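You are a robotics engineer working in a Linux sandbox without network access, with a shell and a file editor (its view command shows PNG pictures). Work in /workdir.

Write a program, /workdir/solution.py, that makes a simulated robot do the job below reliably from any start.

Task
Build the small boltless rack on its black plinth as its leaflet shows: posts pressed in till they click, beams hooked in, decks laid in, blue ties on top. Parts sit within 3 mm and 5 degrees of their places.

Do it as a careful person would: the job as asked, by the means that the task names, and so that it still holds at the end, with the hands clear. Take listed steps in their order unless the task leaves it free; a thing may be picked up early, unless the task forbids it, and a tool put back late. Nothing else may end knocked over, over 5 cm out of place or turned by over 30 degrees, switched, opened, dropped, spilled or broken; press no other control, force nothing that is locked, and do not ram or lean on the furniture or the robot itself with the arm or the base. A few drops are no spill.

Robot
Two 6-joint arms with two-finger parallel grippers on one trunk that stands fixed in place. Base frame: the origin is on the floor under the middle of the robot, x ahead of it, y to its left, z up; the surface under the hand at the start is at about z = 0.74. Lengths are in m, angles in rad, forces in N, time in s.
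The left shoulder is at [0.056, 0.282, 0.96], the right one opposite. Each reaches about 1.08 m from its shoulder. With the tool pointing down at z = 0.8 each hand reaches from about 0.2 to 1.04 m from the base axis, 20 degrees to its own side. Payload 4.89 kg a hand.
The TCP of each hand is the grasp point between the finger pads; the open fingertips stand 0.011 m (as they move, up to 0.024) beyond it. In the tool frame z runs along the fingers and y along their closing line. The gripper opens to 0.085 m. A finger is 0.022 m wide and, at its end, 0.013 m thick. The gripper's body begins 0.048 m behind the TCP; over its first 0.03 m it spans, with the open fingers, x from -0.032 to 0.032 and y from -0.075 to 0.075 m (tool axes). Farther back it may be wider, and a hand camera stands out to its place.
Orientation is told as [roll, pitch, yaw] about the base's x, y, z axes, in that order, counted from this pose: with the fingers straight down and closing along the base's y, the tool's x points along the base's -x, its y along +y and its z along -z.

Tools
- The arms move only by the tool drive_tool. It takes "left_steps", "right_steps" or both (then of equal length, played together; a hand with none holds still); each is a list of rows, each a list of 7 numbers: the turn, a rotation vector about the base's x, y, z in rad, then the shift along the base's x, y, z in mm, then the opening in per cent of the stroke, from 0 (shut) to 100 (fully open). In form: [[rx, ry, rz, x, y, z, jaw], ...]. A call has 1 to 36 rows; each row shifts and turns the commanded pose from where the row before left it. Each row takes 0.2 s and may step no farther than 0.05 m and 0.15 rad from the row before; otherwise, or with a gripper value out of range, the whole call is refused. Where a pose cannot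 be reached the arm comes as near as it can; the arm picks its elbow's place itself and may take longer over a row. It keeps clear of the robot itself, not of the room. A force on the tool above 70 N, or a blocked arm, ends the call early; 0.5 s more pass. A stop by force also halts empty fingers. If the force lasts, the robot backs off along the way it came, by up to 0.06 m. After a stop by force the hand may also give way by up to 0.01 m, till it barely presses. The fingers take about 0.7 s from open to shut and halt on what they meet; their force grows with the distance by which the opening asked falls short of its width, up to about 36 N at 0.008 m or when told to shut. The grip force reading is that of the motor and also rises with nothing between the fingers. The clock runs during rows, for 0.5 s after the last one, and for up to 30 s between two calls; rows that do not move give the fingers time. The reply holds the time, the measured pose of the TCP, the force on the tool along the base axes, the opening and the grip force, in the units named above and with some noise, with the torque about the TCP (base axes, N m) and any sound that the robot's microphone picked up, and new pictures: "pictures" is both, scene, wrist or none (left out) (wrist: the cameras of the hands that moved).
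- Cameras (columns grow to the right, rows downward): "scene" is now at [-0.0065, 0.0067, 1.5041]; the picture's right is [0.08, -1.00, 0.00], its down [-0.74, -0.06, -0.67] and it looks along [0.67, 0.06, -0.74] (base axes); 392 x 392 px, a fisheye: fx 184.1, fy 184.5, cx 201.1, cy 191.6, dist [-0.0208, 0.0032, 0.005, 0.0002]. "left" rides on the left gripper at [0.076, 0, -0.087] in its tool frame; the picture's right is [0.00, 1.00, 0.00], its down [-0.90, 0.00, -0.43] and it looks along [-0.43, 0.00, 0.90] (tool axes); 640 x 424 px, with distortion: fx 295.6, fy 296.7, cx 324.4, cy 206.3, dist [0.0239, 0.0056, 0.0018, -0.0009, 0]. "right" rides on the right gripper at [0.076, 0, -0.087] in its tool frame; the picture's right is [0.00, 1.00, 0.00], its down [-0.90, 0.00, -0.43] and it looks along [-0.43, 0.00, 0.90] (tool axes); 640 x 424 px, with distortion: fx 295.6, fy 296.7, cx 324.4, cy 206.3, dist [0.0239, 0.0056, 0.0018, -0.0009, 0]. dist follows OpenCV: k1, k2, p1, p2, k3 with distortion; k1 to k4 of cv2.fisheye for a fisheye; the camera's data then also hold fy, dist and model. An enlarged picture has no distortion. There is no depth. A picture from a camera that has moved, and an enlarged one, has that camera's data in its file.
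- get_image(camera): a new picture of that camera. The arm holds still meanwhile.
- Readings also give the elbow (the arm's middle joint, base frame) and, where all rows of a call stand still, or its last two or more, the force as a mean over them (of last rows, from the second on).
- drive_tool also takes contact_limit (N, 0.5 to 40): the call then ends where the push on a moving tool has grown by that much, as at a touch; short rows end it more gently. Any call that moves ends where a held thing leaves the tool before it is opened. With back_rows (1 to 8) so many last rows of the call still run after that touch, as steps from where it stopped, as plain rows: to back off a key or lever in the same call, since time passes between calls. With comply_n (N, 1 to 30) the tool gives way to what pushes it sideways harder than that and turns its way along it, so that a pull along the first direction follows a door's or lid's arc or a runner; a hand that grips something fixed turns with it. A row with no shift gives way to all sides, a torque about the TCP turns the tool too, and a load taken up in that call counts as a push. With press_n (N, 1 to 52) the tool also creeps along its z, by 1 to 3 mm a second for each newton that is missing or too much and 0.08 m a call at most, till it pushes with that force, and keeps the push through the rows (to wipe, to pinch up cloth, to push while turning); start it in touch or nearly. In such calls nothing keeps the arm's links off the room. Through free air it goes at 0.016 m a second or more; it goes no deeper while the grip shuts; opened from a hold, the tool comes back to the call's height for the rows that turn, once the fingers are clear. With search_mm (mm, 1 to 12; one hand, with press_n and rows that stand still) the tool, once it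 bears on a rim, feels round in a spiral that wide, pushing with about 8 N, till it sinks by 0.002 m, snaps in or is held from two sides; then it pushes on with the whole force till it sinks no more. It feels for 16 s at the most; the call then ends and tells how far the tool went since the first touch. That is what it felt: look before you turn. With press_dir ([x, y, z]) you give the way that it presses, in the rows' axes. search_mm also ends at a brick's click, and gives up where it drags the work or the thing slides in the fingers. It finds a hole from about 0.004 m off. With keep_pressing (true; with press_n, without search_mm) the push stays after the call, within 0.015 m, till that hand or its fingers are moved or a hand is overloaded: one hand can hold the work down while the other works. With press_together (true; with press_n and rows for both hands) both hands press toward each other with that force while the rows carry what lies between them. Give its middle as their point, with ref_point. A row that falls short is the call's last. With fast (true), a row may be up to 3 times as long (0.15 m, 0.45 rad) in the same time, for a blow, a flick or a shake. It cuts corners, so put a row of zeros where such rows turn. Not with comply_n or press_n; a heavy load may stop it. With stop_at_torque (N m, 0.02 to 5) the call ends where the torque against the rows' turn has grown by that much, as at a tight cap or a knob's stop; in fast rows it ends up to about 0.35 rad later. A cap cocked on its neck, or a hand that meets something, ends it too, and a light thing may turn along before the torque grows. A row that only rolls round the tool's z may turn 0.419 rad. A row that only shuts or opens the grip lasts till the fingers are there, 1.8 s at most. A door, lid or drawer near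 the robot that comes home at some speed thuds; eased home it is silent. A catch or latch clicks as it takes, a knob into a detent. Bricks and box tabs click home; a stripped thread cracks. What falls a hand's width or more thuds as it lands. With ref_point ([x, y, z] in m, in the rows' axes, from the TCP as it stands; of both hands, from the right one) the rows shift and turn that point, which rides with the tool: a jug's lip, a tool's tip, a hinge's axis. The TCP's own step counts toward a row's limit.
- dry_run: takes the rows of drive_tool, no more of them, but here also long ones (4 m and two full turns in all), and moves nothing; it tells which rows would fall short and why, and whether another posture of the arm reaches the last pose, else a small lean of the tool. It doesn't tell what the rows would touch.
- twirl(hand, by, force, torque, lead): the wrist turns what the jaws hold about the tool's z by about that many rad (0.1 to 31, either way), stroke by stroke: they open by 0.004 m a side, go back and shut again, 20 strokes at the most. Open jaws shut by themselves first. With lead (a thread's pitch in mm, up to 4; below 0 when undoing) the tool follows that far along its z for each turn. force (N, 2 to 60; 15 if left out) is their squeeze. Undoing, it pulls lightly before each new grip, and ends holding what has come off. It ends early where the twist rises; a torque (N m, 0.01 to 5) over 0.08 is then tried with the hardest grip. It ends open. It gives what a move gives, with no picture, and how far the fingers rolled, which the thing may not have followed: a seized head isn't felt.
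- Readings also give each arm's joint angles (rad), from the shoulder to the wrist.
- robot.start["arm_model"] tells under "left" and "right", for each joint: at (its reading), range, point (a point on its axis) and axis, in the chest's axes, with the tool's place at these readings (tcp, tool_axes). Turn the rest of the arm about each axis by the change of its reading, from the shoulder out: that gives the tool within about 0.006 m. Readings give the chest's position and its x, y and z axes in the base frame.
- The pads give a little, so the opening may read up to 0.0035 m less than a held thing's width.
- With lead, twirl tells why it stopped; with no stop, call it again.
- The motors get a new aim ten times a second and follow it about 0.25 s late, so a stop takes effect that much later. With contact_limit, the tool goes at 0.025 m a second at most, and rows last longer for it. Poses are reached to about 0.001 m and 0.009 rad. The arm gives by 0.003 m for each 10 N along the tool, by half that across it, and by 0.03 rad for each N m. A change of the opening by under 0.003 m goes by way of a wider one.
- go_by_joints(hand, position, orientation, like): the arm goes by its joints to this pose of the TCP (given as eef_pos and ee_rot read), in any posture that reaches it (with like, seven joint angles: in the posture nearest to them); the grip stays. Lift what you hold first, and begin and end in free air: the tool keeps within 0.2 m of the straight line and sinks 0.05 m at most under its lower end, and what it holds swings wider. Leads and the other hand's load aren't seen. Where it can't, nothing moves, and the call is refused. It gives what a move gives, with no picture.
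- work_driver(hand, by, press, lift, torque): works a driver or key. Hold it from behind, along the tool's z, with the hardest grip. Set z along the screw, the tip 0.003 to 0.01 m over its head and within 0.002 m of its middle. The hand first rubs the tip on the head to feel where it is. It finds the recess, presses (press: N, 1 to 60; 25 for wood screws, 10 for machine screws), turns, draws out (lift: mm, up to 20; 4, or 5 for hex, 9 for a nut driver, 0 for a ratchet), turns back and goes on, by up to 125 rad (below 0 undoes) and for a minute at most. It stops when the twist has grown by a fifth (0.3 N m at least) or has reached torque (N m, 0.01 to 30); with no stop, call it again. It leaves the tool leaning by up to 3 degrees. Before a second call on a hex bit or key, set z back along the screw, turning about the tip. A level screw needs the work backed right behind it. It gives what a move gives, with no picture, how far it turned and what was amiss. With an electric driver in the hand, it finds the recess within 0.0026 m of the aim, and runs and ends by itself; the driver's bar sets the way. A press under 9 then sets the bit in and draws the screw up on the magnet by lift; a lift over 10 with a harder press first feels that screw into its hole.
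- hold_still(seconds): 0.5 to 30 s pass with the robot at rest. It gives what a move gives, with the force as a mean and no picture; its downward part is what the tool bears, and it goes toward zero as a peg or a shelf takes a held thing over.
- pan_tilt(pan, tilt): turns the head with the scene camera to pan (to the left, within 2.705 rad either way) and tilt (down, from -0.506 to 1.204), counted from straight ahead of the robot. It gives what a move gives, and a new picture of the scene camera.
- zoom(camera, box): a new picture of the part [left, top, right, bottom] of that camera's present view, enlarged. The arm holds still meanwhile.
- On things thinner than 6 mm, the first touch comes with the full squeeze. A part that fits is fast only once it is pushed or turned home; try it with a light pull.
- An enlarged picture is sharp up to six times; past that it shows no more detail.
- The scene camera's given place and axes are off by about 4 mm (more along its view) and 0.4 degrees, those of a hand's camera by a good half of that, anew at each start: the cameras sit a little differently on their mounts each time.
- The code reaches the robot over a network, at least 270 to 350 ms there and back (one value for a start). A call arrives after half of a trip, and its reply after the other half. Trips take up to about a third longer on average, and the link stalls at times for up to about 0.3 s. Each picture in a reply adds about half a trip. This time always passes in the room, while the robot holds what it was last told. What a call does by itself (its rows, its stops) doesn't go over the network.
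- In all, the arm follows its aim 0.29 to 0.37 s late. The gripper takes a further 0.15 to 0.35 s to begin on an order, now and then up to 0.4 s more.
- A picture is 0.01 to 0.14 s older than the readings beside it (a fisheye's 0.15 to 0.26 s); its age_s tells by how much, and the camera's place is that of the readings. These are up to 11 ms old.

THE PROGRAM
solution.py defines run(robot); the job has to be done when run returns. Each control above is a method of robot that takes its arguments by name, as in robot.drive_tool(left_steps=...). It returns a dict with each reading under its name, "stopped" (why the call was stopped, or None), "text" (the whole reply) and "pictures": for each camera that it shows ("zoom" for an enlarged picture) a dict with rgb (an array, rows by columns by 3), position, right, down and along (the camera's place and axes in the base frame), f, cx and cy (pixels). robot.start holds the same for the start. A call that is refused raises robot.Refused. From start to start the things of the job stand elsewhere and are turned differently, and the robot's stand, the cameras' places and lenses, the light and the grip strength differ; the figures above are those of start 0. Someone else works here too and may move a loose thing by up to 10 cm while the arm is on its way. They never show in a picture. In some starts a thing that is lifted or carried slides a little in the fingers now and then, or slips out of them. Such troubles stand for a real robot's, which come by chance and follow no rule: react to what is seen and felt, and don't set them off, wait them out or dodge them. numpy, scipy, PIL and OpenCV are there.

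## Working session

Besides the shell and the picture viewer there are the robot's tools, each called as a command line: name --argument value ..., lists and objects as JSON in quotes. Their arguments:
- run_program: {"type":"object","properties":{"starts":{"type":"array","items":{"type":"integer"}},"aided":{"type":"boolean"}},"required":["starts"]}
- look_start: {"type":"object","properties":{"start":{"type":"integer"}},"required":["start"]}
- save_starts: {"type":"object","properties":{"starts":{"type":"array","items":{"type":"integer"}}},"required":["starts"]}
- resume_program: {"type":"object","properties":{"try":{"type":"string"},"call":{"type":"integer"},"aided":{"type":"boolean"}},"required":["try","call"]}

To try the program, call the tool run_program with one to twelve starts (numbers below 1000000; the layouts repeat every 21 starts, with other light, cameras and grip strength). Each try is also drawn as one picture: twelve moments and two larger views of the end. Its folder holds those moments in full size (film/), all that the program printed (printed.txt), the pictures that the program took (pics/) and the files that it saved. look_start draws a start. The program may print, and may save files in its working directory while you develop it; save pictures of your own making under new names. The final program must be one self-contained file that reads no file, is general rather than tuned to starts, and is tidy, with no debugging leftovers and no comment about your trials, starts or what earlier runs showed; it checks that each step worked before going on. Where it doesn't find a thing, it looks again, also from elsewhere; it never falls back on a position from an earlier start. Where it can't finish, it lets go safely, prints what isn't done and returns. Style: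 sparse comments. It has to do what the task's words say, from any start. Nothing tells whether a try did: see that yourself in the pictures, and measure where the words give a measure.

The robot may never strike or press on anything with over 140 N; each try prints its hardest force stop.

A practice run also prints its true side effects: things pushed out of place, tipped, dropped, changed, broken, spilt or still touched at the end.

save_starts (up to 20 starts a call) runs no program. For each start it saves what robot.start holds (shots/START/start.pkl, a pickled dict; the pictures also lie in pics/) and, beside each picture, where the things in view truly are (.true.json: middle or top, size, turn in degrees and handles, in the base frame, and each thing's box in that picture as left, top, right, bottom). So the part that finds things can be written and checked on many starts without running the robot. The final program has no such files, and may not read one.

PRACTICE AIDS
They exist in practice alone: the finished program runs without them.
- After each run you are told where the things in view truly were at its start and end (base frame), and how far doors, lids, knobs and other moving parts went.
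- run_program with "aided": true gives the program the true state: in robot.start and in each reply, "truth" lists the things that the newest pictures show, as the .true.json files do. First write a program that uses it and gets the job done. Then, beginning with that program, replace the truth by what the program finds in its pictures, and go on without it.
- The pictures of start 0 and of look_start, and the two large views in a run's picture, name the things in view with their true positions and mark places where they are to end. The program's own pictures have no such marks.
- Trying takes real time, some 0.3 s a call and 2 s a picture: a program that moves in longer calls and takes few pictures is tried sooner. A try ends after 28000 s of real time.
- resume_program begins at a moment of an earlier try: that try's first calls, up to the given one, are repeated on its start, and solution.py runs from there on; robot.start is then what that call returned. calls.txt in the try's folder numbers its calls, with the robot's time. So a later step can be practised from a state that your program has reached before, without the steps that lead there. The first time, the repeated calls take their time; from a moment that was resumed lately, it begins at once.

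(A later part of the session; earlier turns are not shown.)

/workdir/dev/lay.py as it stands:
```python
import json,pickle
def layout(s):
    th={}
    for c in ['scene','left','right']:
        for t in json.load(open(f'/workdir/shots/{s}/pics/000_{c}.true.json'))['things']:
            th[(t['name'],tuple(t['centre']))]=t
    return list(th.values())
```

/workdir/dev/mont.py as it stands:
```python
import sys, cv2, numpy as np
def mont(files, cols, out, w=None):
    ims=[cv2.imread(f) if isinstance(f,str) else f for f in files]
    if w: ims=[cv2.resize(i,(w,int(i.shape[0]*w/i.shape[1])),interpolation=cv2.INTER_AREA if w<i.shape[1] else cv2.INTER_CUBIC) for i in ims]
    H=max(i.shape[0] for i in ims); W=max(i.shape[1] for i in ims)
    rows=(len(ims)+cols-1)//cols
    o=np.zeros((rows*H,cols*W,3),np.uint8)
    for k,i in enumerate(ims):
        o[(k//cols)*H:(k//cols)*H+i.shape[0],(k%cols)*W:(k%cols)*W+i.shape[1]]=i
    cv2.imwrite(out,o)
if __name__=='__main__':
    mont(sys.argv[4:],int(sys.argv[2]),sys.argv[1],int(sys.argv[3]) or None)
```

View /workdir/dev/m.png

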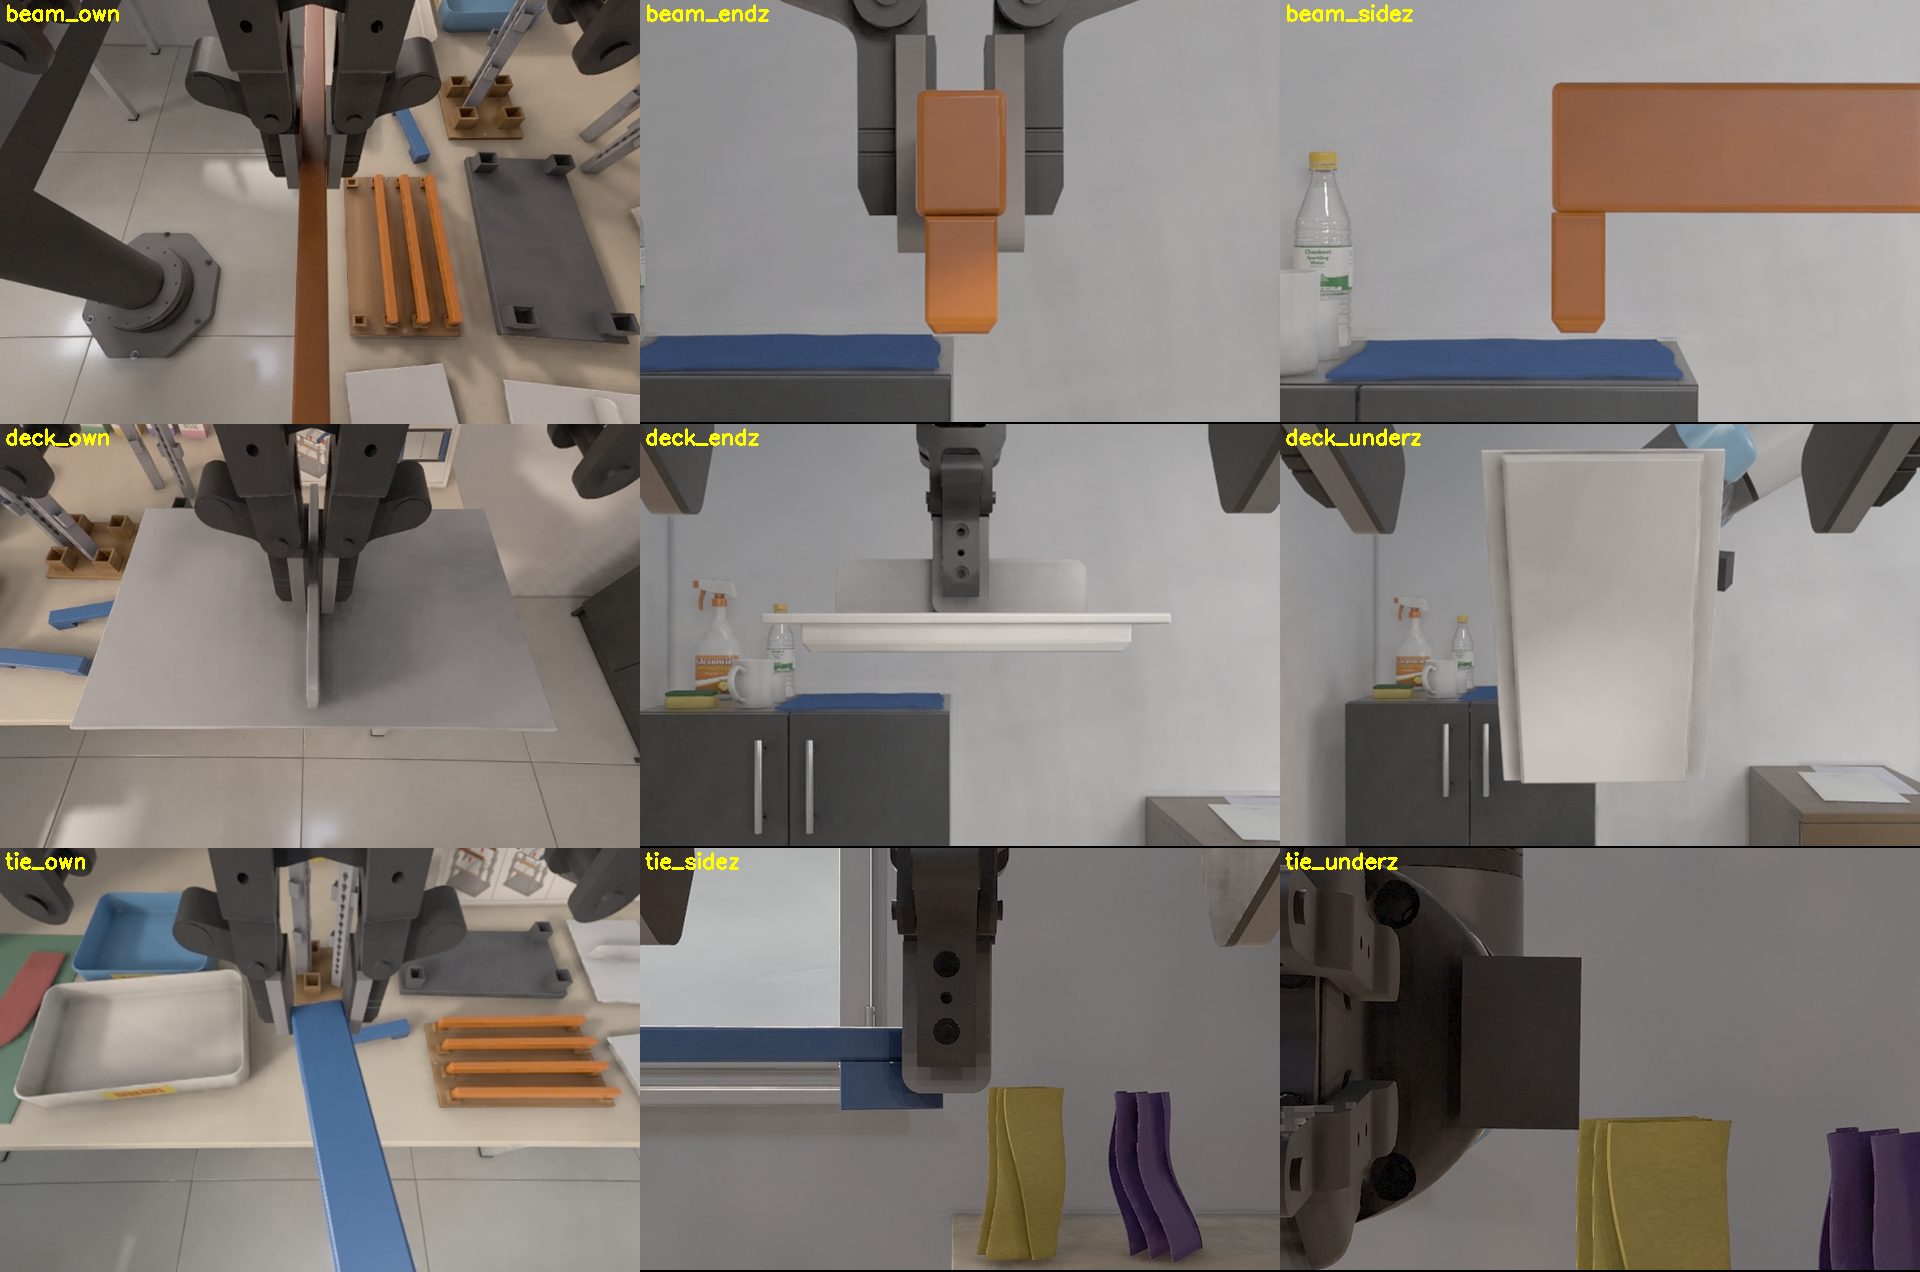

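View /workdir/dev/m2.png

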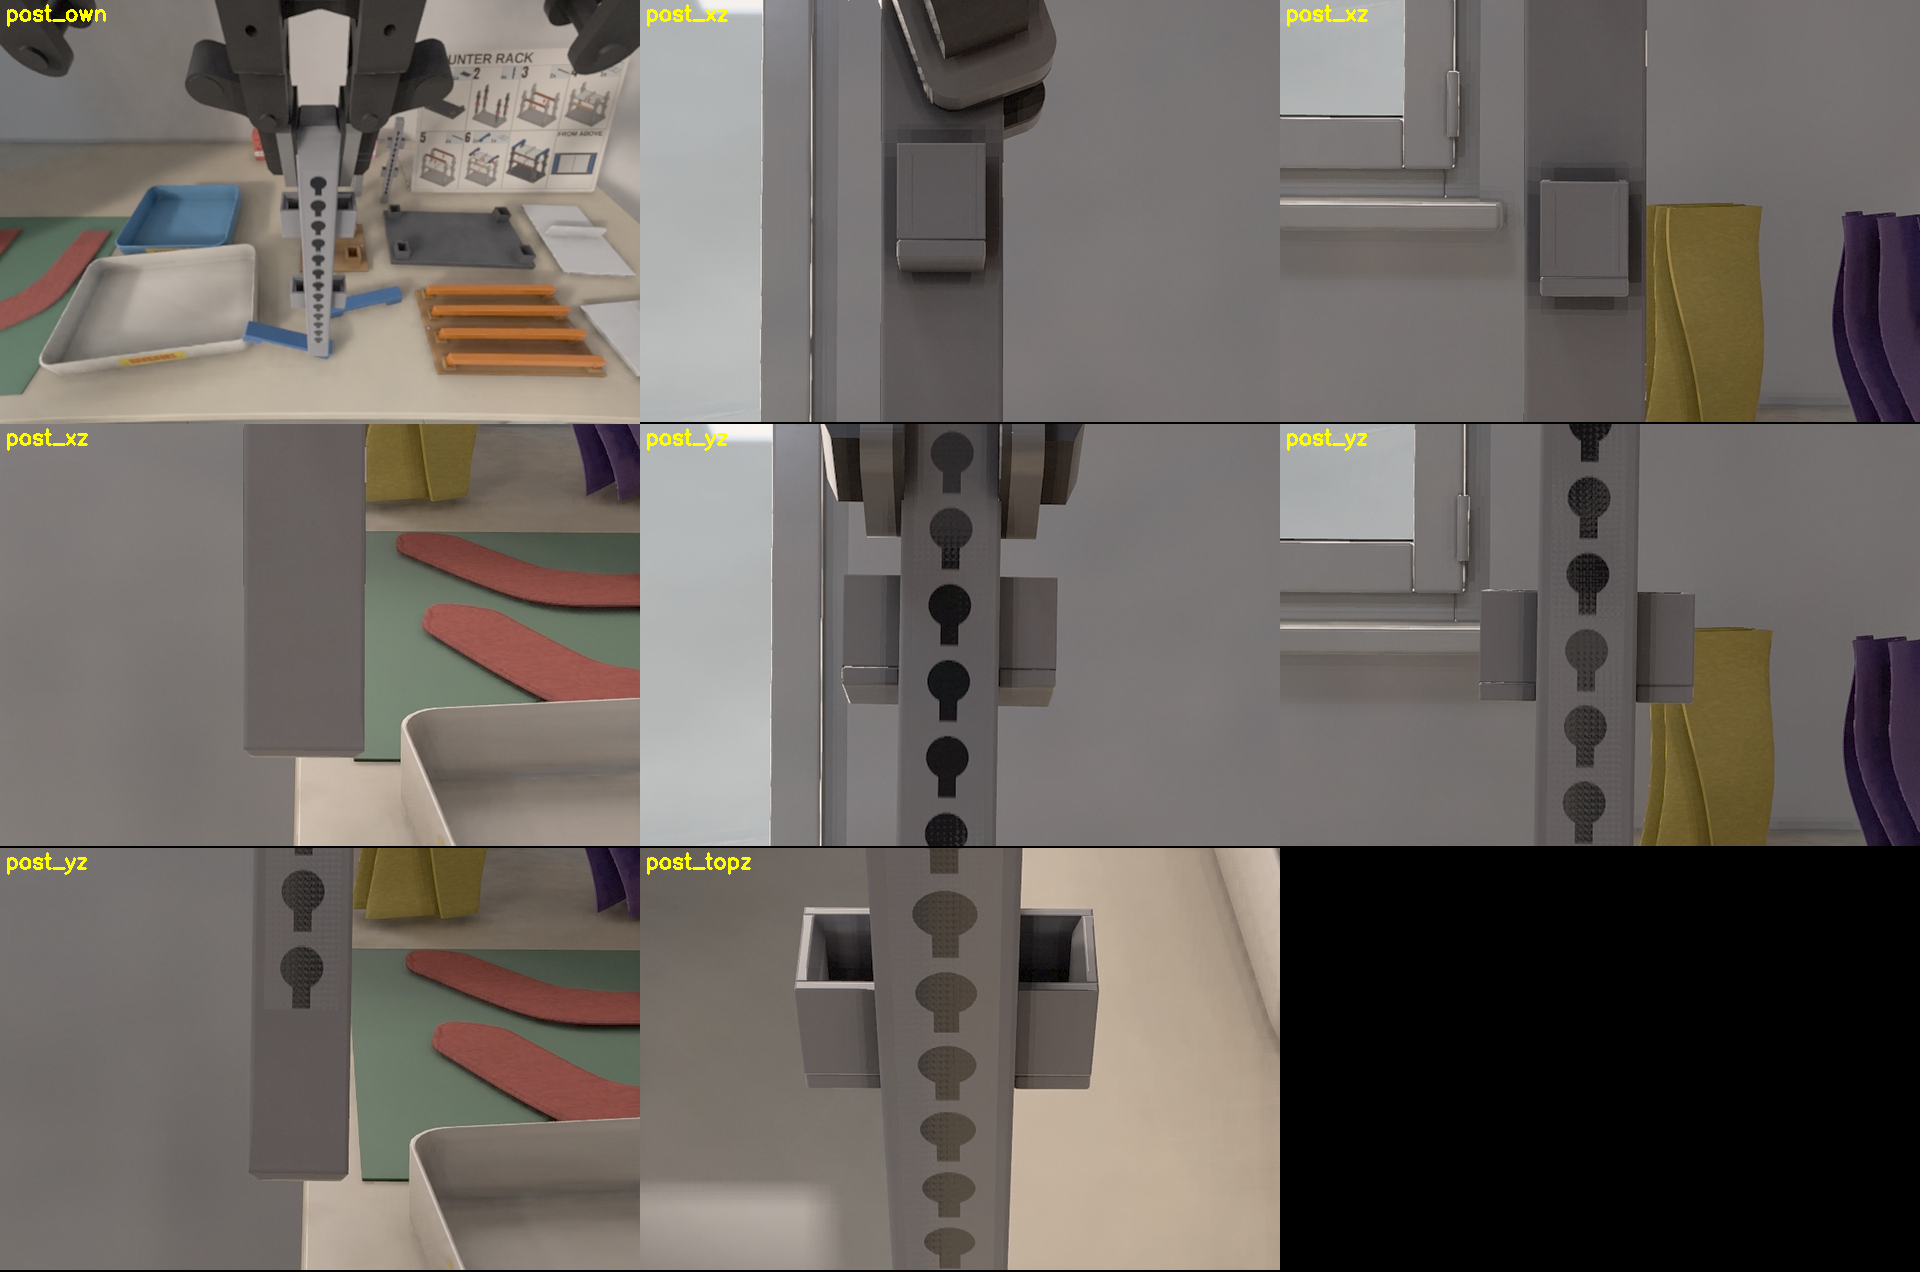

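```bash
mkdir -p /workdir/src; cd /workdir; cat > src/10_geom.py <<'E'
"""Builds the small boltless rack on its plinth, as its leaflet shows."""
import itertools

import cv2
import numpy as np
from scipy import ndimage
from scipy.spatial.transform import Rotation

MM = 1e-3
DEG = np.pi / 180
X, Y, Z = np.eye(3)
HANDS = ('left', 'right')


# ---------------------------------------------------------------- poses

def pose(position=(0, 0, 0), rotation=None):
    T = np.eye(4)
    T[:3, 3] = position
    if rotation is not None:
        T[:3, :3] = rotation
    return T


def turn(vector):
    return Rotation.from_rotvec(vector).as_matrix()


def turn_of(R):
    return Rotation.from_matrix(R).as_rotvec()


def inverse(T):
    return pose(-T[:3, :3].T @ T[:3, 3], T[:3, :3].T)


def apply(T, points):
    return points @ T[:3, :3].T + T[:3, 3]


def shifted(T, by):
    return pose(T[:3, 3] + by, T[:3, :3])


def unit(v):
    return v / np.maximum(np.linalg.norm(v, axis=-1, keepdims=True), 1e-12)


def heading(v):
    return np.arctan2(v[1], v[0])


def flat_pose(x, y, z, yaw):
    return pose((x, y, z), turn(Z * yaw))


def gap(A, B):
    """Distance and angle between two poses."""
    return np.linalg.norm(A[:3, 3] - B[:3, 3]), np.linalg.norm(turn_of(A[:3, :3].T @ B[:3, :3]))

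E
cat > src/20_shapes.py <<'E'

# ---------------------------------------------------------------- shapes

def box(x, y, z, rounding=0.0):
    """A box in mm; a single number stands for a size centred on zero."""
    spans = [(-s / 2, s / 2) if np.isscalar(s) else sorted(s) for s in (x, y, z)]
    return np.r_[np.array(spans).T.ravel(), rounding] * MM


class Shape:
    """A union of boxes, with sample points along its real edges."""

    def __init__(self, boxes, spacing=3.0):
        boxes = np.array(boxes)
        self.low, self.high = boxes[:, :3], boxes[:, 3:6]
        self.middle = (self.low.min(0) + self.high.max(0)) / 2
        self.radius = np.linalg.norm(self.high.max(0) - self.middle)
        rows = []
        for b, axis, s1, s2 in itertools.product(boxes, range(3), (-1, 1), (-1, 1)):
            t, n1, n2 = np.roll(np.eye(3), -axis, 0) * [[1], [s1], [s2]]
            half = (b[3:6] - b[:3]) / 2
            length = 2 * half[axis] - 2.4 * MM
            count = int(np.ceil(length / (spacing * MM)))
            for along in ((np.arange(count) + 0.5) / max(count, 1) - 0.5) * length:
                rows.append(np.r_[b[:3] + half + half * (n1 + n2) + t * along, t, n1, n2, b[6]])
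        rows = np.array(rows)
        p, n1, n2 = rows[:, :3], rows[:, 6:9], rows[:, 9:12]
        covered = [self.distance(p + 0.1 * MM * n) < 0 for n in (n1 - n2, n2 - n1, n1 + n2)]
        rows = rows[~np.any(covered, 0)]
        self.points, self.tangent, self.side1, self.side2 = np.split(rows[:, :12], 4, 1)
        self.rounding = rows[:, 12:]

    def distance(self, points):
        q = np.maximum(self.low - points[..., None, :], points[..., None, :] - self.high)
        return (np.linalg.norm(np.maximum(q, 0), axis=-1) + np.minimum(q.max(-1), 0)).min(-1)

    def hides(self, eye, points, grow=0.0):
        """Which points lie behind this shape as seen from the eye."""
        ray = points - eye
        ray = np.where(np.abs(ray) < 1e-9, 1e-9, ray)[:, None, :]
        a, b = (self.low - grow - eye) / ray, (self.high + grow - eye) / ray
        enter, leave = np.minimum(a, b).max(-1), np.maximum(a, b).min(-1)
        return ((enter < leave) & (enter < 1) & (leave > 0)).any(1)

E
cat > dev/meas.py <<'E'
import pickle,numpy as np,cv2,sys
sys.path.insert(0,'dev')
from mont import mont
def ortho(p,origin,ex,ey,xr,yr,res=0.1,step=5,gam=0.6):
    xs=np.arange(xr[0],xr[1],res);ys=np.arange(yr[1],yr[0],-res)
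    P=np.array(origin)+xs[None,:,None]*np.array(ex)*1e-3+ys[:,None,None]*np.array(ey)*1e-3-p['position']
    z=P@p['along'];x=P@p['right']/z;y=P@p['down']/z
    if 'dist' in p:
        k=p['dist'];r=x*x+y*y;f=1+k[0]*r+k[1]*r*r;x,y=x*f+2*k[2]*x*y+k[3]*(r+2*x*x),y*f+k[2]*(r+2*y*y)+2*k[3]*x*y
    im=cv2.remap(p['rgb'][:,:,::-1].copy(),(x*p['f']+p['cx']).astype('f'),(y*p.get('fy',p['f'])+p['cy']).astype('f'),cv2.INTER_CUBIC)
    im=(255*(im/255.)**gam).astype(np.uint8)
    for v in np.arange(np.ceil(xr[0]/step)*step,xr[1],step):
        u=int((v-xr[0])/res);im[::4,u]=(0,255,255);cv2.putText(im,'%d'%v,(u+1,12),0,0.4,(0,0,255),1)
    for v in np.arange(np.ceil(yr[0]/step)*step,yr[1],step):
        u=min(int((yr[1]-v)/res),len(im)-1);im[u,::4]=(0,255,255);cv2.putText(im,'%d'%v,(1,u-1),0,0.4,(0,0,255),1)
    return im
if __name__=='__main__':
    L=pickle.load(open('runs/007_start0/log.pkl','rb'))
    g=lambda tag,i=0:[list(r['pictures'].values())[0] for t,r in L if t==tag][i]
    for t,r in L:
        if t in('post_y','deck_end','tie_side'): print(t,r['left_eef_pos'],r['left_ee_rot'],r['right_eef_pos'],r['right_ee_rot'])
    ims=[ortho(g('post_yz',i),[0.6,0.2+0.006-0.010,1.0],[1,0,0],[0,0,1],(-25,25),yr,0.125) for i,yr in enumerate([(75,165),(0,90),(-50,40)])]
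    ims.append(ortho(g('post_y'),[0.6,0.2+0.006-0.010,1.0],[1,0,0],[0,0,1],(-55,55),(-60,170),0.32,10))
    mont(ims,4,'dev/m.png')
    ims=[ortho(g('deck_endz'),[0.6,-0.11,1.0],[1,0,0],[0,0,1],(-65,65),(5,60),0.125),ortho(g('deck_endz'),[0.6,-0.198,1.0],[1,0,0],[0,0,1],(-65,65),(5,60),0.125),ortho(g('tie_sidez'),[0.6,0.189,1.0],[1,0,0],[0,0,1],(-65,65),(5,60),0.125)]
    mont(ims,1,'dev/m2.png')
E
python3 dev/meas.py
```

```text
deck_end [0.601, -0.0205, 1.0505] [-0.002, -1.126, -1.573] [0.5997, -0.2005, 1.0506] [0.0, 0.0, 0.007]
tie_side [0.5988, 0.2003, 1.0503] [0.0, 0.004, -0.007] [0.5994, 0.112, 1.0649] [0.005, -1.126, 1.569]
post_y [0.6007, 0.2001, 1.1506] [-0.007, -0.351, -1.562] [0.6008, 0.1121, 1.0813] [-0.007, -1.124, 1.578]
```

View /workdir/dev/m.png

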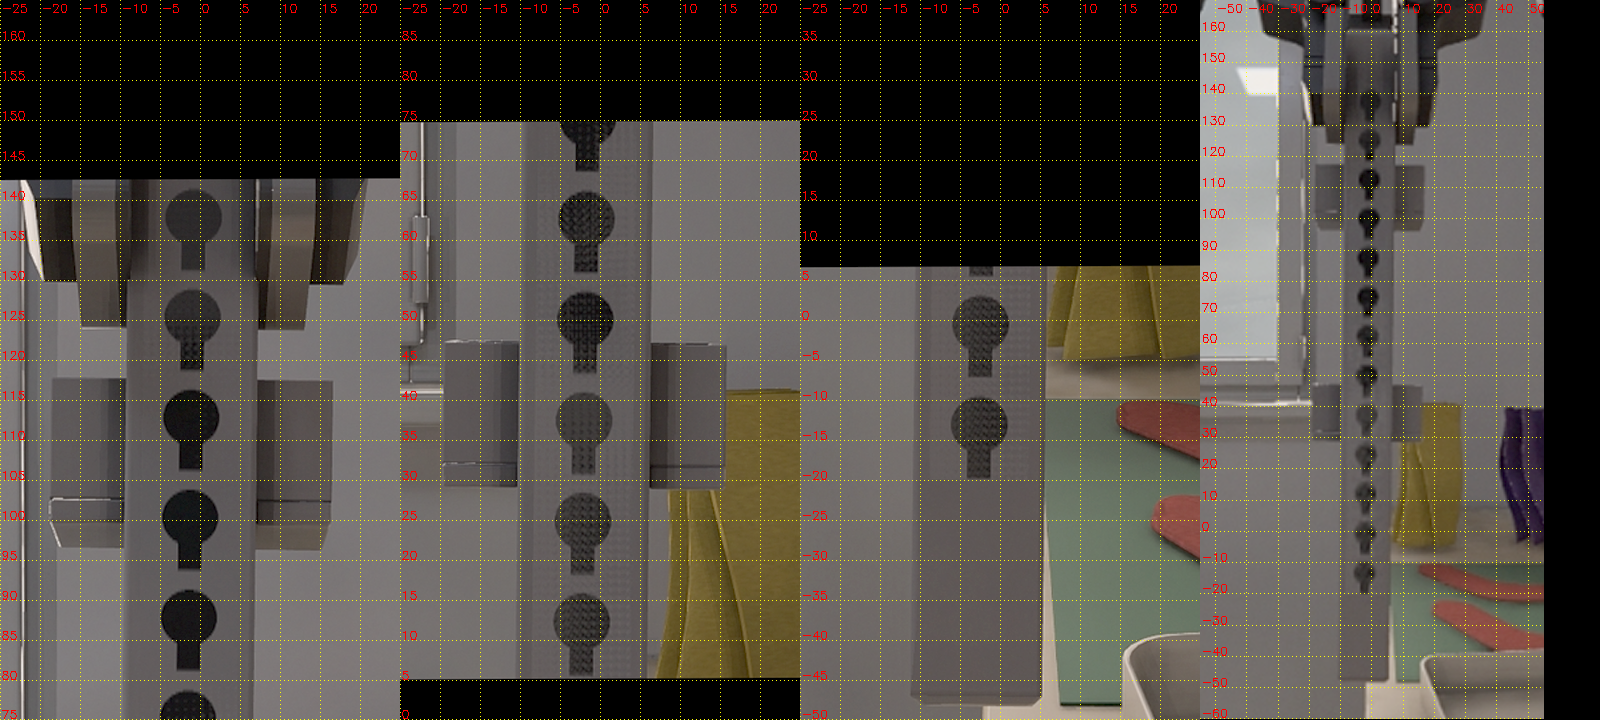

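View /workdir/dev/m2.png

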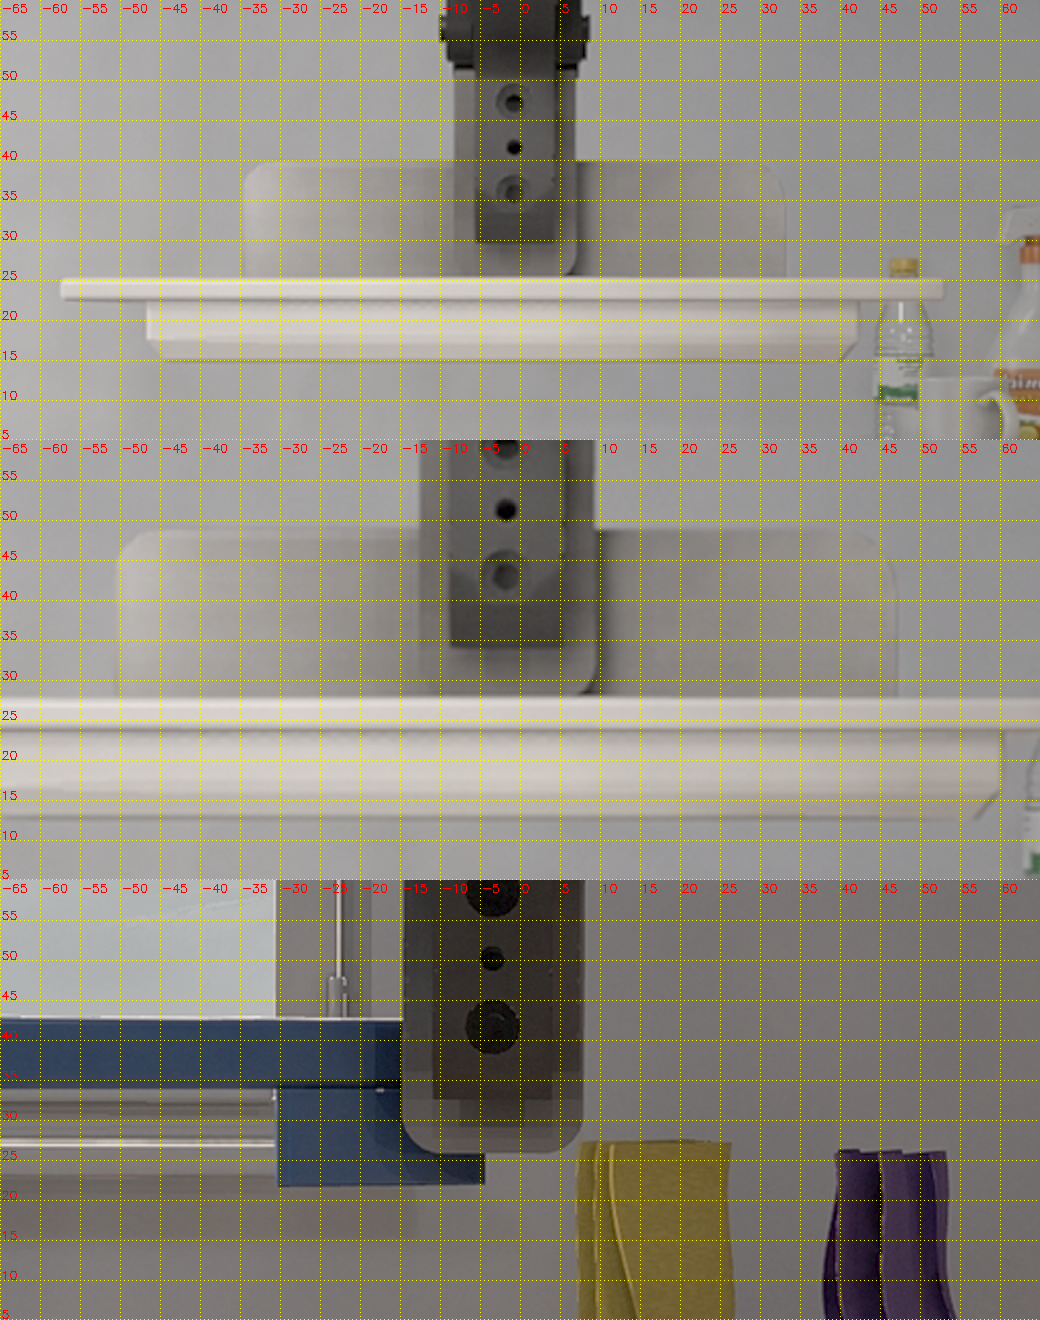

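```bash
cd /workdir; cat >> src/20_shapes.py <<'E'

SIGNS = (-1, 1)
TABLE_Z = 0.74
POST_LENGTH = 205 * MM
POCKET_TOPS = (94, 164)
SOCKET_X, SOCKET_Y = 110, 52
PLINTH_TOP, SOCKET_TOP = 16, 38

SHAPES = {
    'plinth': Shape([box(260, 140, (0, PLINTH_TOP), 1.2)] +
                    [box((sx * SOCKET_X - 11.3, sx * SOCKET_X + 11.3),
                         (sy * SOCKET_Y - 13.3, sy * SOCKET_Y + 13.3), (PLINTH_TOP, SOCKET_TOP), 0.3)
                     for sx in SIGNS for sy in SIGNS], 4.0),
    'post': Shape([box(16, 20, (0, 205), 1.4)] +
                  [box((s * 8, s * 17.4), 13.6, (top - 17.5, top), 0.3) for s in SIGNS for top in POCKET_TOPS]),
    'beam': Shape([box(203, 10, (13, 27), 0.8)] + [box((s * 95.5, s * 101.5), 8, (0, 13), 0.8) for s in SIGNS]),
    'deck': Shape([box(180, 114, (8, 11), 0.4), box(172, 92, (0, 8), 1.5), box(4, 100, (11, 35), 1.0)], 4.0),
    'tie': Shape([box(22, 130, (12, 21), 1.0)] + [box(21.5, (s * 39, s * 64.8), (0, 12), 0.3) for s in SIGNS]),
}


class Part:
    def __init__(self, kind, T):
        self.kind, self.shape, self.pose = kind, SHAPES[kind], T
        self.built = False

    @property
    def middle(self):
        return apply(self.pose, self.shape.middle)


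def fingertip(width):
    """How far the fingertips stand beyond the TCP at this opening."""
    return np.sqrt(0.0575 ** 2 - (width / 2 - 0.0057) ** 2) - 0.033


def hand_outline(width):
    """Boxes in the tool frame that cover what the hand hides from a camera."""
    w, tip = width / MM / 2, fingertip(width) / MM
    boxes = [box(76, 76, (-250, -62)), box(40, 60, (-62, -46))]
    for s in SIGNS:
        boxes += [box(23, (s * (w - 0.3), s * (w + 8.5)), (tip - 39, tip + 0.5)),
                  box(19, (s * (w + 2), s * (w + 15)), (tip - 45, tip - 4)),
                  box(30, (s * (w + 2), s * (w + 33)), (tip - 60, tip - 34)),
                  box(40, (s * min(w + 1, 8), s * (w + 17)), (-90, tip - 42)),
                  box(30, (s * 50, s * 76), (-90, -22))]
    return Shape(boxes, 1e3)

E
cat > src/30_vision.py <<'E'

# ---------------------------------------------------------------- pictures and model fitting

CAMERA_IN_TOOL = pose((0.076, 0.0, -0.0872), np.array([[0, -0.9023, -0.4312], [1, 0, 0], [0, -0.4312, 0.9023]]))


class Camera:
    """Holds how a camera sits on its mount, compared with its given place."""

    def __init__(self, place_error, turn_error):
        self.error = np.zeros(6)
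        self.spread = np.repeat([turn_error, place_error], 3)

    @property
    def correction(self):
        return pose(self.error[3:], turn(self.error[:3]))


def given_pose(picture):
    axes = np.c_[picture['right'], picture['down'], picture['along']]
    return pose(picture['position'], Rotation.from_matrix(axes).as_matrix())


class View:
    def __init__(self, picture, camera, screens=()):
        self.camera, self.screens = camera, list(screens)
        self.given = given_pose(picture)
        self.focal = np.array([picture['f'], picture.get('fy', picture['f'])])
        self.centre = np.array([picture['cx'], picture['cy']])
        self.lens = picture.get('dist', np.zeros(4))
        self.fisheye = picture.get('model') == 'fisheye'
        self.rgb = np.asarray(picture['rgb'], np.float32)
        self.size = np.array(self.rgb.shape[1::-1])
        self.slopes = {}

    @property
    def pose(self):
        return self.given @ self.camera.correction

    def project(self, points):
        """Pixels of points in the base frame, and which of them are in the picture."""
        q = apply(inverse(self.pose), points)
        x, y = np.moveaxis(q[..., :2] / np.maximum(q[..., 2:], 1e-3), -1, 0)
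        r2, k = x * x + y * y, self.lens
        if self.fisheye:
            a = np.arctan(np.sqrt(r2))
            scale = a * np.polyval(np.r_[k[3::-1], 1], a * a) / np.sqrt(r2 + 1e-12)
            x, y = x * scale, y * scale
        else:
            scale = 1 + k[0] * r2 + k[1] * r2 * r2
            x, y = (x * scale + 2 * k[2] * x * y + k[3] * (r2 + 2 * x * x),
                    y * scale + 2 * k[3] * x * y + k[2] * (r2 + 2 * y * y))
        uv = np.stack([x, y], -1) * self.focal + self.centre
        return uv, (q[..., 2] > 0.02) & np.all((uv > 2) & (uv < self.size - 3), -1)

    def hidden(self, points, others=()):
        eye, mask = self.pose[:3, 3], np.zeros(len(points), bool)
        for shape, T in self.screens + [(p.shape, p.pose) for p in others]:
            back = inverse(T)
            e, q = apply(back, eye), apply(back, points)
            ray = q - e
            t = np.clip(ray @ (shape.middle - e) / np.sum(ray * ray, 1), 0, 1)
            near = np.linalg.norm(e + t[:, None] * ray - shape.middle, axis=1) < shape.radius
            mask[near] |= shape.hides(e, q[near])
        return mask

    def edge_strength(self, uv, normal, blur):
        """Contrast across the given directions, less the contrast along them."""
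        if blur not in self.slopes:
            smooth = cv2.GaussianBlur(np.log(self.rgb + 25), (0, 0), blur)
            self.slopes[blur] = [cv2.Scharr(smooth, -1, *d, scale=np.hypot(blur, 0.8) / 32) for d in ((1, 0), (0, 1))]
        gx, gy = (sample(g, uv) for g in self.slopes[blur])
        nx, ny = normal[..., :1], normal[..., 1:]
        return np.linalg.norm(gx * nx + gy * ny, axis=-1) - 0.7 * np.linalg.norm(gy * nx - gx * ny, axis=-1)


def sample(image, uv):
    flat = uv.reshape(-1, 2).astype(np.float32)
    padded = np.resize(flat, (len(flat) // 512 + 1, 512, 2))
    values = cv2.remap(image, padded, None, cv2.INTER_LINEAR, borderMode=cv2.BORDER_REPLICATE)
    return values.reshape((-1,) + image.shape[2:])[:len(flat)].reshape(uv.shape[:-1] + image.shape[2:])


def visible_edges(view, shape, T, others):
    """The edge points of a posed shape that the view shows: places, pixels, pixel normals, outline flags."""
    eye = apply(inverse(T), view.pose[:3, 3])
    sight = unit(eye - shape.points)
    facing1, facing2 = np.sum(sight * shape.side1, 1), np.sum(sight * shape.side2, 1)
    outline = np.minimum(facing1, facing2) < 0.08
    corner = unit(shape.side1 + shape.side2)
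    across = unit(np.cross(shape.tangent, sight))
    across *= np.sign(np.sum(across * corner, 1, keepdims=True))
    local = shape.points + shape.rounding * (np.where(outline[:, None], across, corner) - shape.side1 - shape.side2)
    points = apply(T, local)
    uv, keep = view.project(points)
    keep &= (np.maximum(facing1, facing2) > 0.08) & (np.abs(np.sum(sight * shape.tangent, 1)) < 0.97)
    keep[keep] = ~shape.hides(eye, (shape.points + 0.3 * MM * corner)[keep])
    keep[keep] = ~view.hidden(points[keep], others)
    along = unit(view.project(points[keep] + shape.tangent[keep] @ T[:3, :3].T * MM)[0] - uv[keep])
    return points[keep], uv[keep], along[:, ::-1] * [1, -1], outline[keep]


def edge_offsets(view, points, uv, normal, reach):
    """Searches across each edge point, up to reach (m); gives pixel offsets, their trust and the search width."""
    depth = apply(inverse(view.pose), points)[:, 2]
    width = np.clip(reach * view.focal[0] / depth, 1.5, 40)
    blur = float(np.clip(2.0 ** np.round(np.log2(np.median(width) / 6)), 0.5, 4))
    steps = np.linspace(-1, 1, 25)
    probes = uv[:, None] + (width[:, None] * steps)[..., None] * normal[:, None]
    strength = view.edge_strength(probes, normal[:, None], blur)
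    mid = strength[:, 1:-1]
    peaks = (mid >= strength[:, :-2]) & (mid > strength[:, 2:]) & (mid > 0)
    merit = np.where(peaks, np.sqrt(np.abs(mid)) * np.exp(-1.5 * steps[1:-1] ** 2), 0)
    best, rows = merit.argmax(1) + 1, np.arange(len(uv))
    a, b, c = (strength[rows, best + k] for k in (-1, 0, 1))
    fine = np.clip(0.5 * (a - c) / np.minimum(a - 2 * b + c, -1e-9), -0.5, 0.5)
    trust = np.where(merit.max(1) > 0, b * b / (b * b + 0.02 ** 2), 0)
    return (steps[best] + fine / 12) * width, trust, width


def fit(parts, views, reaches, freedom, others=(), cameras=()):
    """Moves the parts (and corrects the cameras) till their edges lie on those in the views.

    freedom(part) gives how far each may turn about and shift along the base's axes, or a 6x6 stiffness.
    """
    count = 6 * (len(parts) + len(cameras))
    moved = np.zeros(count)
    stiffness = np.zeros((count, count))
    for i, spread in enumerate([freedom(p) for p in parts] + [c.spread for c in cameras]):
        stiffness[6 * i:6 * i + 6, 6 * i:6 * i + 6] = spread if np.ndim(spread) == 2 else np.diag(1 / spread ** 2)
    moved[6 * len(parts):] = np.ravel([c.error for c in cameras])
    for reach in reaches:
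        rows, offsets, trusts, widths = [], [], [], []
        for view, (i, part) in itertools.product(views, enumerate(parts)):
            rest = [p for p in (*parts, *others) if p is not part]
            points, uv, normal, outline = visible_edges(view, part.shape, part.pose, rest)
            if len(points) < 5:
                continue
            offset, trust, width = edge_offsets(view, points, uv, normal, reach * MM)
            T = view.pose
            q = apply(inverse(T), points)
            pull = np.c_[normal, -np.sum(normal * q[:, :2], 1) / q[:, 2]] * view.focal[0] / q[:, 2:]
            push = pull @ T[:3, :3].T
            J = np.zeros((len(q), count))
            J[:, 6 * i:6 * i + 6] = np.c_[np.cross(points - part.middle, push), push]
            if view.camera in cameras:
                k = 6 * (len(parts) + list(cameras).index(view.camera))
                J[:, k:k + 6] = -np.c_[np.cross(q, pull), pull]
            noise = np.hypot(1.0, 0.5 * MM * view.focal[0] / q[:, 2])
            rows.append(J)
            offsets.append(offset)
            trusts.append(trust * np.where(outline, 1, 0.35) / noise ** 2)
            widths.append(width)
        if not rows:
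            return
        J, offset, trust, width = (np.concatenate(v) for v in (rows, offsets, trusts, widths))
        step = np.zeros(count)
        for tolerance in (0.8, 0.45, 0.3):
            weight = trust / (1 + ((offset - J @ step) / (tolerance * width)) ** 2) ** 2
            step = np.linalg.solve((J.T * weight) @ J + stiffness, (J.T * weight) @ offset - stiffness @ moved)
        moved += step
        for part, s in zip(parts, step.reshape(-1, 6)):
            middle, R = part.middle, turn(s[:3])
            part.pose = pose(middle + s[3:] - R @ middle, R) @ part.pose
        for camera, s in zip(cameras, step.reshape(-1, 6)[len(parts):]):
            camera.error = camera.error + s


def edge_support(part, views, others=()):
    """The share of the part's visible edges that the views bear out, and how many points that rests on."""
    good = total = 0.0
    for view in views:
        points, uv, normal, outline = visible_edges(view, part.shape, part.pose, [p for p in others if p is not part])
        if len(points) >= 5:
            offset, trust, width = edge_offsets(view, points, uv, normal, 1.5 * MM)
            weight = np.where(outline, 1, 0.4)
            good += np.sum(weight * trust * np.exp(-(offset / (0.55 * width)) ** 2))
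            total += weight.sum()
    return good / max(total, 1e-9), total


def free(_):
    return np.repeat([0.3, 0.03], 3)


def level(_):
    return np.array([1e-5, 1e-5, 0.3, 0.03, 0.03, 0.003])

E
cat > dev/tools.py <<'E'
import sys,pickle,glob,time
sys.path.insert(0,'/workdir/dev')
from mont import mont
from lay import layout
def load(*nums):
    g={}
    for f in sorted(glob.glob('/workdir/src/*.py')):
        if not nums or int(f.split('/')[-1][:2])<=nums[0]: exec(compile(open(f).read(),f,'exec'),g)
    return g
import numpy as np,cv2
np.set_printoptions(precision=3,suppress=True,linewidth=180)
def overlay(g,view,parts,k=2,crop=None,gam=0.7):
    im=(255*(view.rgb[:,:,::-1]/255.)**gam).astype(np.uint8)
    im=cv2.resize(im,None,fx=k,fy=k,interpolation=cv2.INTER_CUBIC)
    for p in parts:
        pts,uv,n,o=g['visible_edges'](view,p.shape,p.pose,[q for q in parts if q is not p])
        for (u,v),oo in zip((uv+0.5)*k-0.5,o): cv2.circle(im,(int(u*16),int(v*16)),12,(0,255,0) if oo else (255,0,255),-1,cv2.LINE_AA,4)
    if crop: im=im[crop[1]*k:crop[3]*k,crop[0]*k:crop[2]*k]
    return im
def true_parts(g,things):
    out=[]
    for t in things:
        k=t['name'].split()[-1]
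        if k in g['SHAPES']:
            T=g['flat_pose'](*t['centre'][:2],t['foot_top_z'][0],np.radians(t['yaw']))
            p=g['Part'](k,T); p.truth=t; out.append(p)
    return out
def ppose(T):
    from scipy.spatial.transform import Rotation
    return '%s %s'%(np.round(T[:3,3]*1000,2),np.round(Rotation.from_matrix(T[:3,:3]).as_euler('xyz',degrees=True),2))
E
cat > dev/t1.py <<'E'
from tools import *
g=load();globals().update(g)
L=pickle.load(open('/workdir/runs/006_start0/log.pkl','rb'))
cam=Camera(0.0025,0.004)
views=[]
for t,r in L:
    if t=='cal2':
        p=r['pictures']['right']; views.append(View(p,cam,[(hand_outline(0.085),given_pose(p)@inverse(CAMERA_IN_TOOL))]))
parts=true_parts(g,layout(0))
t=time.time()
fit(parts,views,[5,4,3,2,1.5,1.5,1,1],level,cameras=[cam]); print(time.time()-t)
print(cam.error*1000)
for p in parts: print(p.kind,ppose(p.pose),p.truth['centre'],p.truth['yaw'],np.round(edge_support(p,views,parts),2))
for kinds in (['plinth'],['deck'],['beam'],['post'],['plinth','deck']):
    cam.error*=0; ps=[p for p in true_parts(g,layout(0)) if p.kind in kinds]
    fit(ps,views,[5,4,3,2,1.5,1.5,1,1],level,cameras=[cam],others=[p for p in parts if p.kind not in kinds]); print(kinds,cam.error*1000)
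fit(parts,views,[2,1.5,1.5,1,1],level,cameras=[cam])
mont([overlay(g,views[0],parts,3),overlay(g,views[6],parts,3,crop=(0,0,640,300))],1,'/workdir/dev/m.png')
E
cd dev; python3 t1.py
```

```text
7.901080369949341
[-0.039  2.185 -3.082 -0.73   0.517 -0.39 ]
plinth [897.53 -72.29 739.95] [  0.    -0.   -92.83] [0.898, -0.072, 0.759] -93.0 [   0.6 2016. ]
beam [653.32 -85.36 747.57] [ -0.  -0. -90.] [0.654, -0.085, 0.761] -90.0 [  0.81 742.8 ]
beam [690.58 -85.29 748.85] [  0.    -0.   -90.03] [0.691, -0.085, 0.761] -90.0 [  0.78 956.4 ]
deck [ 699.7  -324.91  741.09] [  0.     0.   -84.37] [0.7, -0.325, 0.757] -84.0 [  0.82 857.2 ]
beam [727.43 -85.2  748.97] [  0.     0.   -89.99] [0.728, -0.085, 0.761] -90.0 [   0.83 1193.  ]
beam [764.45 -85.13 748.93] [  0.    -0.   -89.95] [0.765, -0.085, 0.761] -90.0 [   0.76 1309.8 ]
deck [ 898.03 -308.01  741.56] [ 0.  -0.  -4.2] [0.899, -0.308, 0.757] -4.0 [  0.77 958.6 ]
tie [672.16 179.57 740.15] [-0.   -0.   -5.81] [0.674, 0.18, 0.75] -6.0 [  0.66 338.  ]
tie [752.3  122.8  740.23] [-0.    0.   13.21] [0.753, 0.123, 0.75] 13.0 [  0.72 689.6 ]
post [1020.53   43.59  740.15] [ -0.     0.   -97.81] [1.021, 0.044, 0.842] -97.0 [  0.72 413.6 ]
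post [858.18 161.91 748.49] [   0.      0.   -114.41] [0.86, 0.163, 0.85] -116.0 [  0.65 385.8 ]
post [1041.06  105.96  741.39] [   0.      0.   -163.41] [1.043, 0.107, 0.842] -161.0 [  0.8 205.6]
post [882.13 220.33 747.78] [  0.    -0.   -21.37] [0.883, 0.22, 0.85] -25.0 [ 0.65 65.6 ]
['plinth'] [-6.44   0.866 -3.334 -0.504 -2.484 -0.976]
['deck'] [ 1.132  1.979 -3.303 -0.544  0.924 -0.562]
['beam'] [-1.827  1.551 -1.823 -0.545 -0.117 -0.207]
['post'] [ 0.806  1.288 -0.711 -0.6    0.502  0.353]
['plinth', 'deck'] [ 1.029  2.03  -3.145 -0.622  0.81  -0.539]
```

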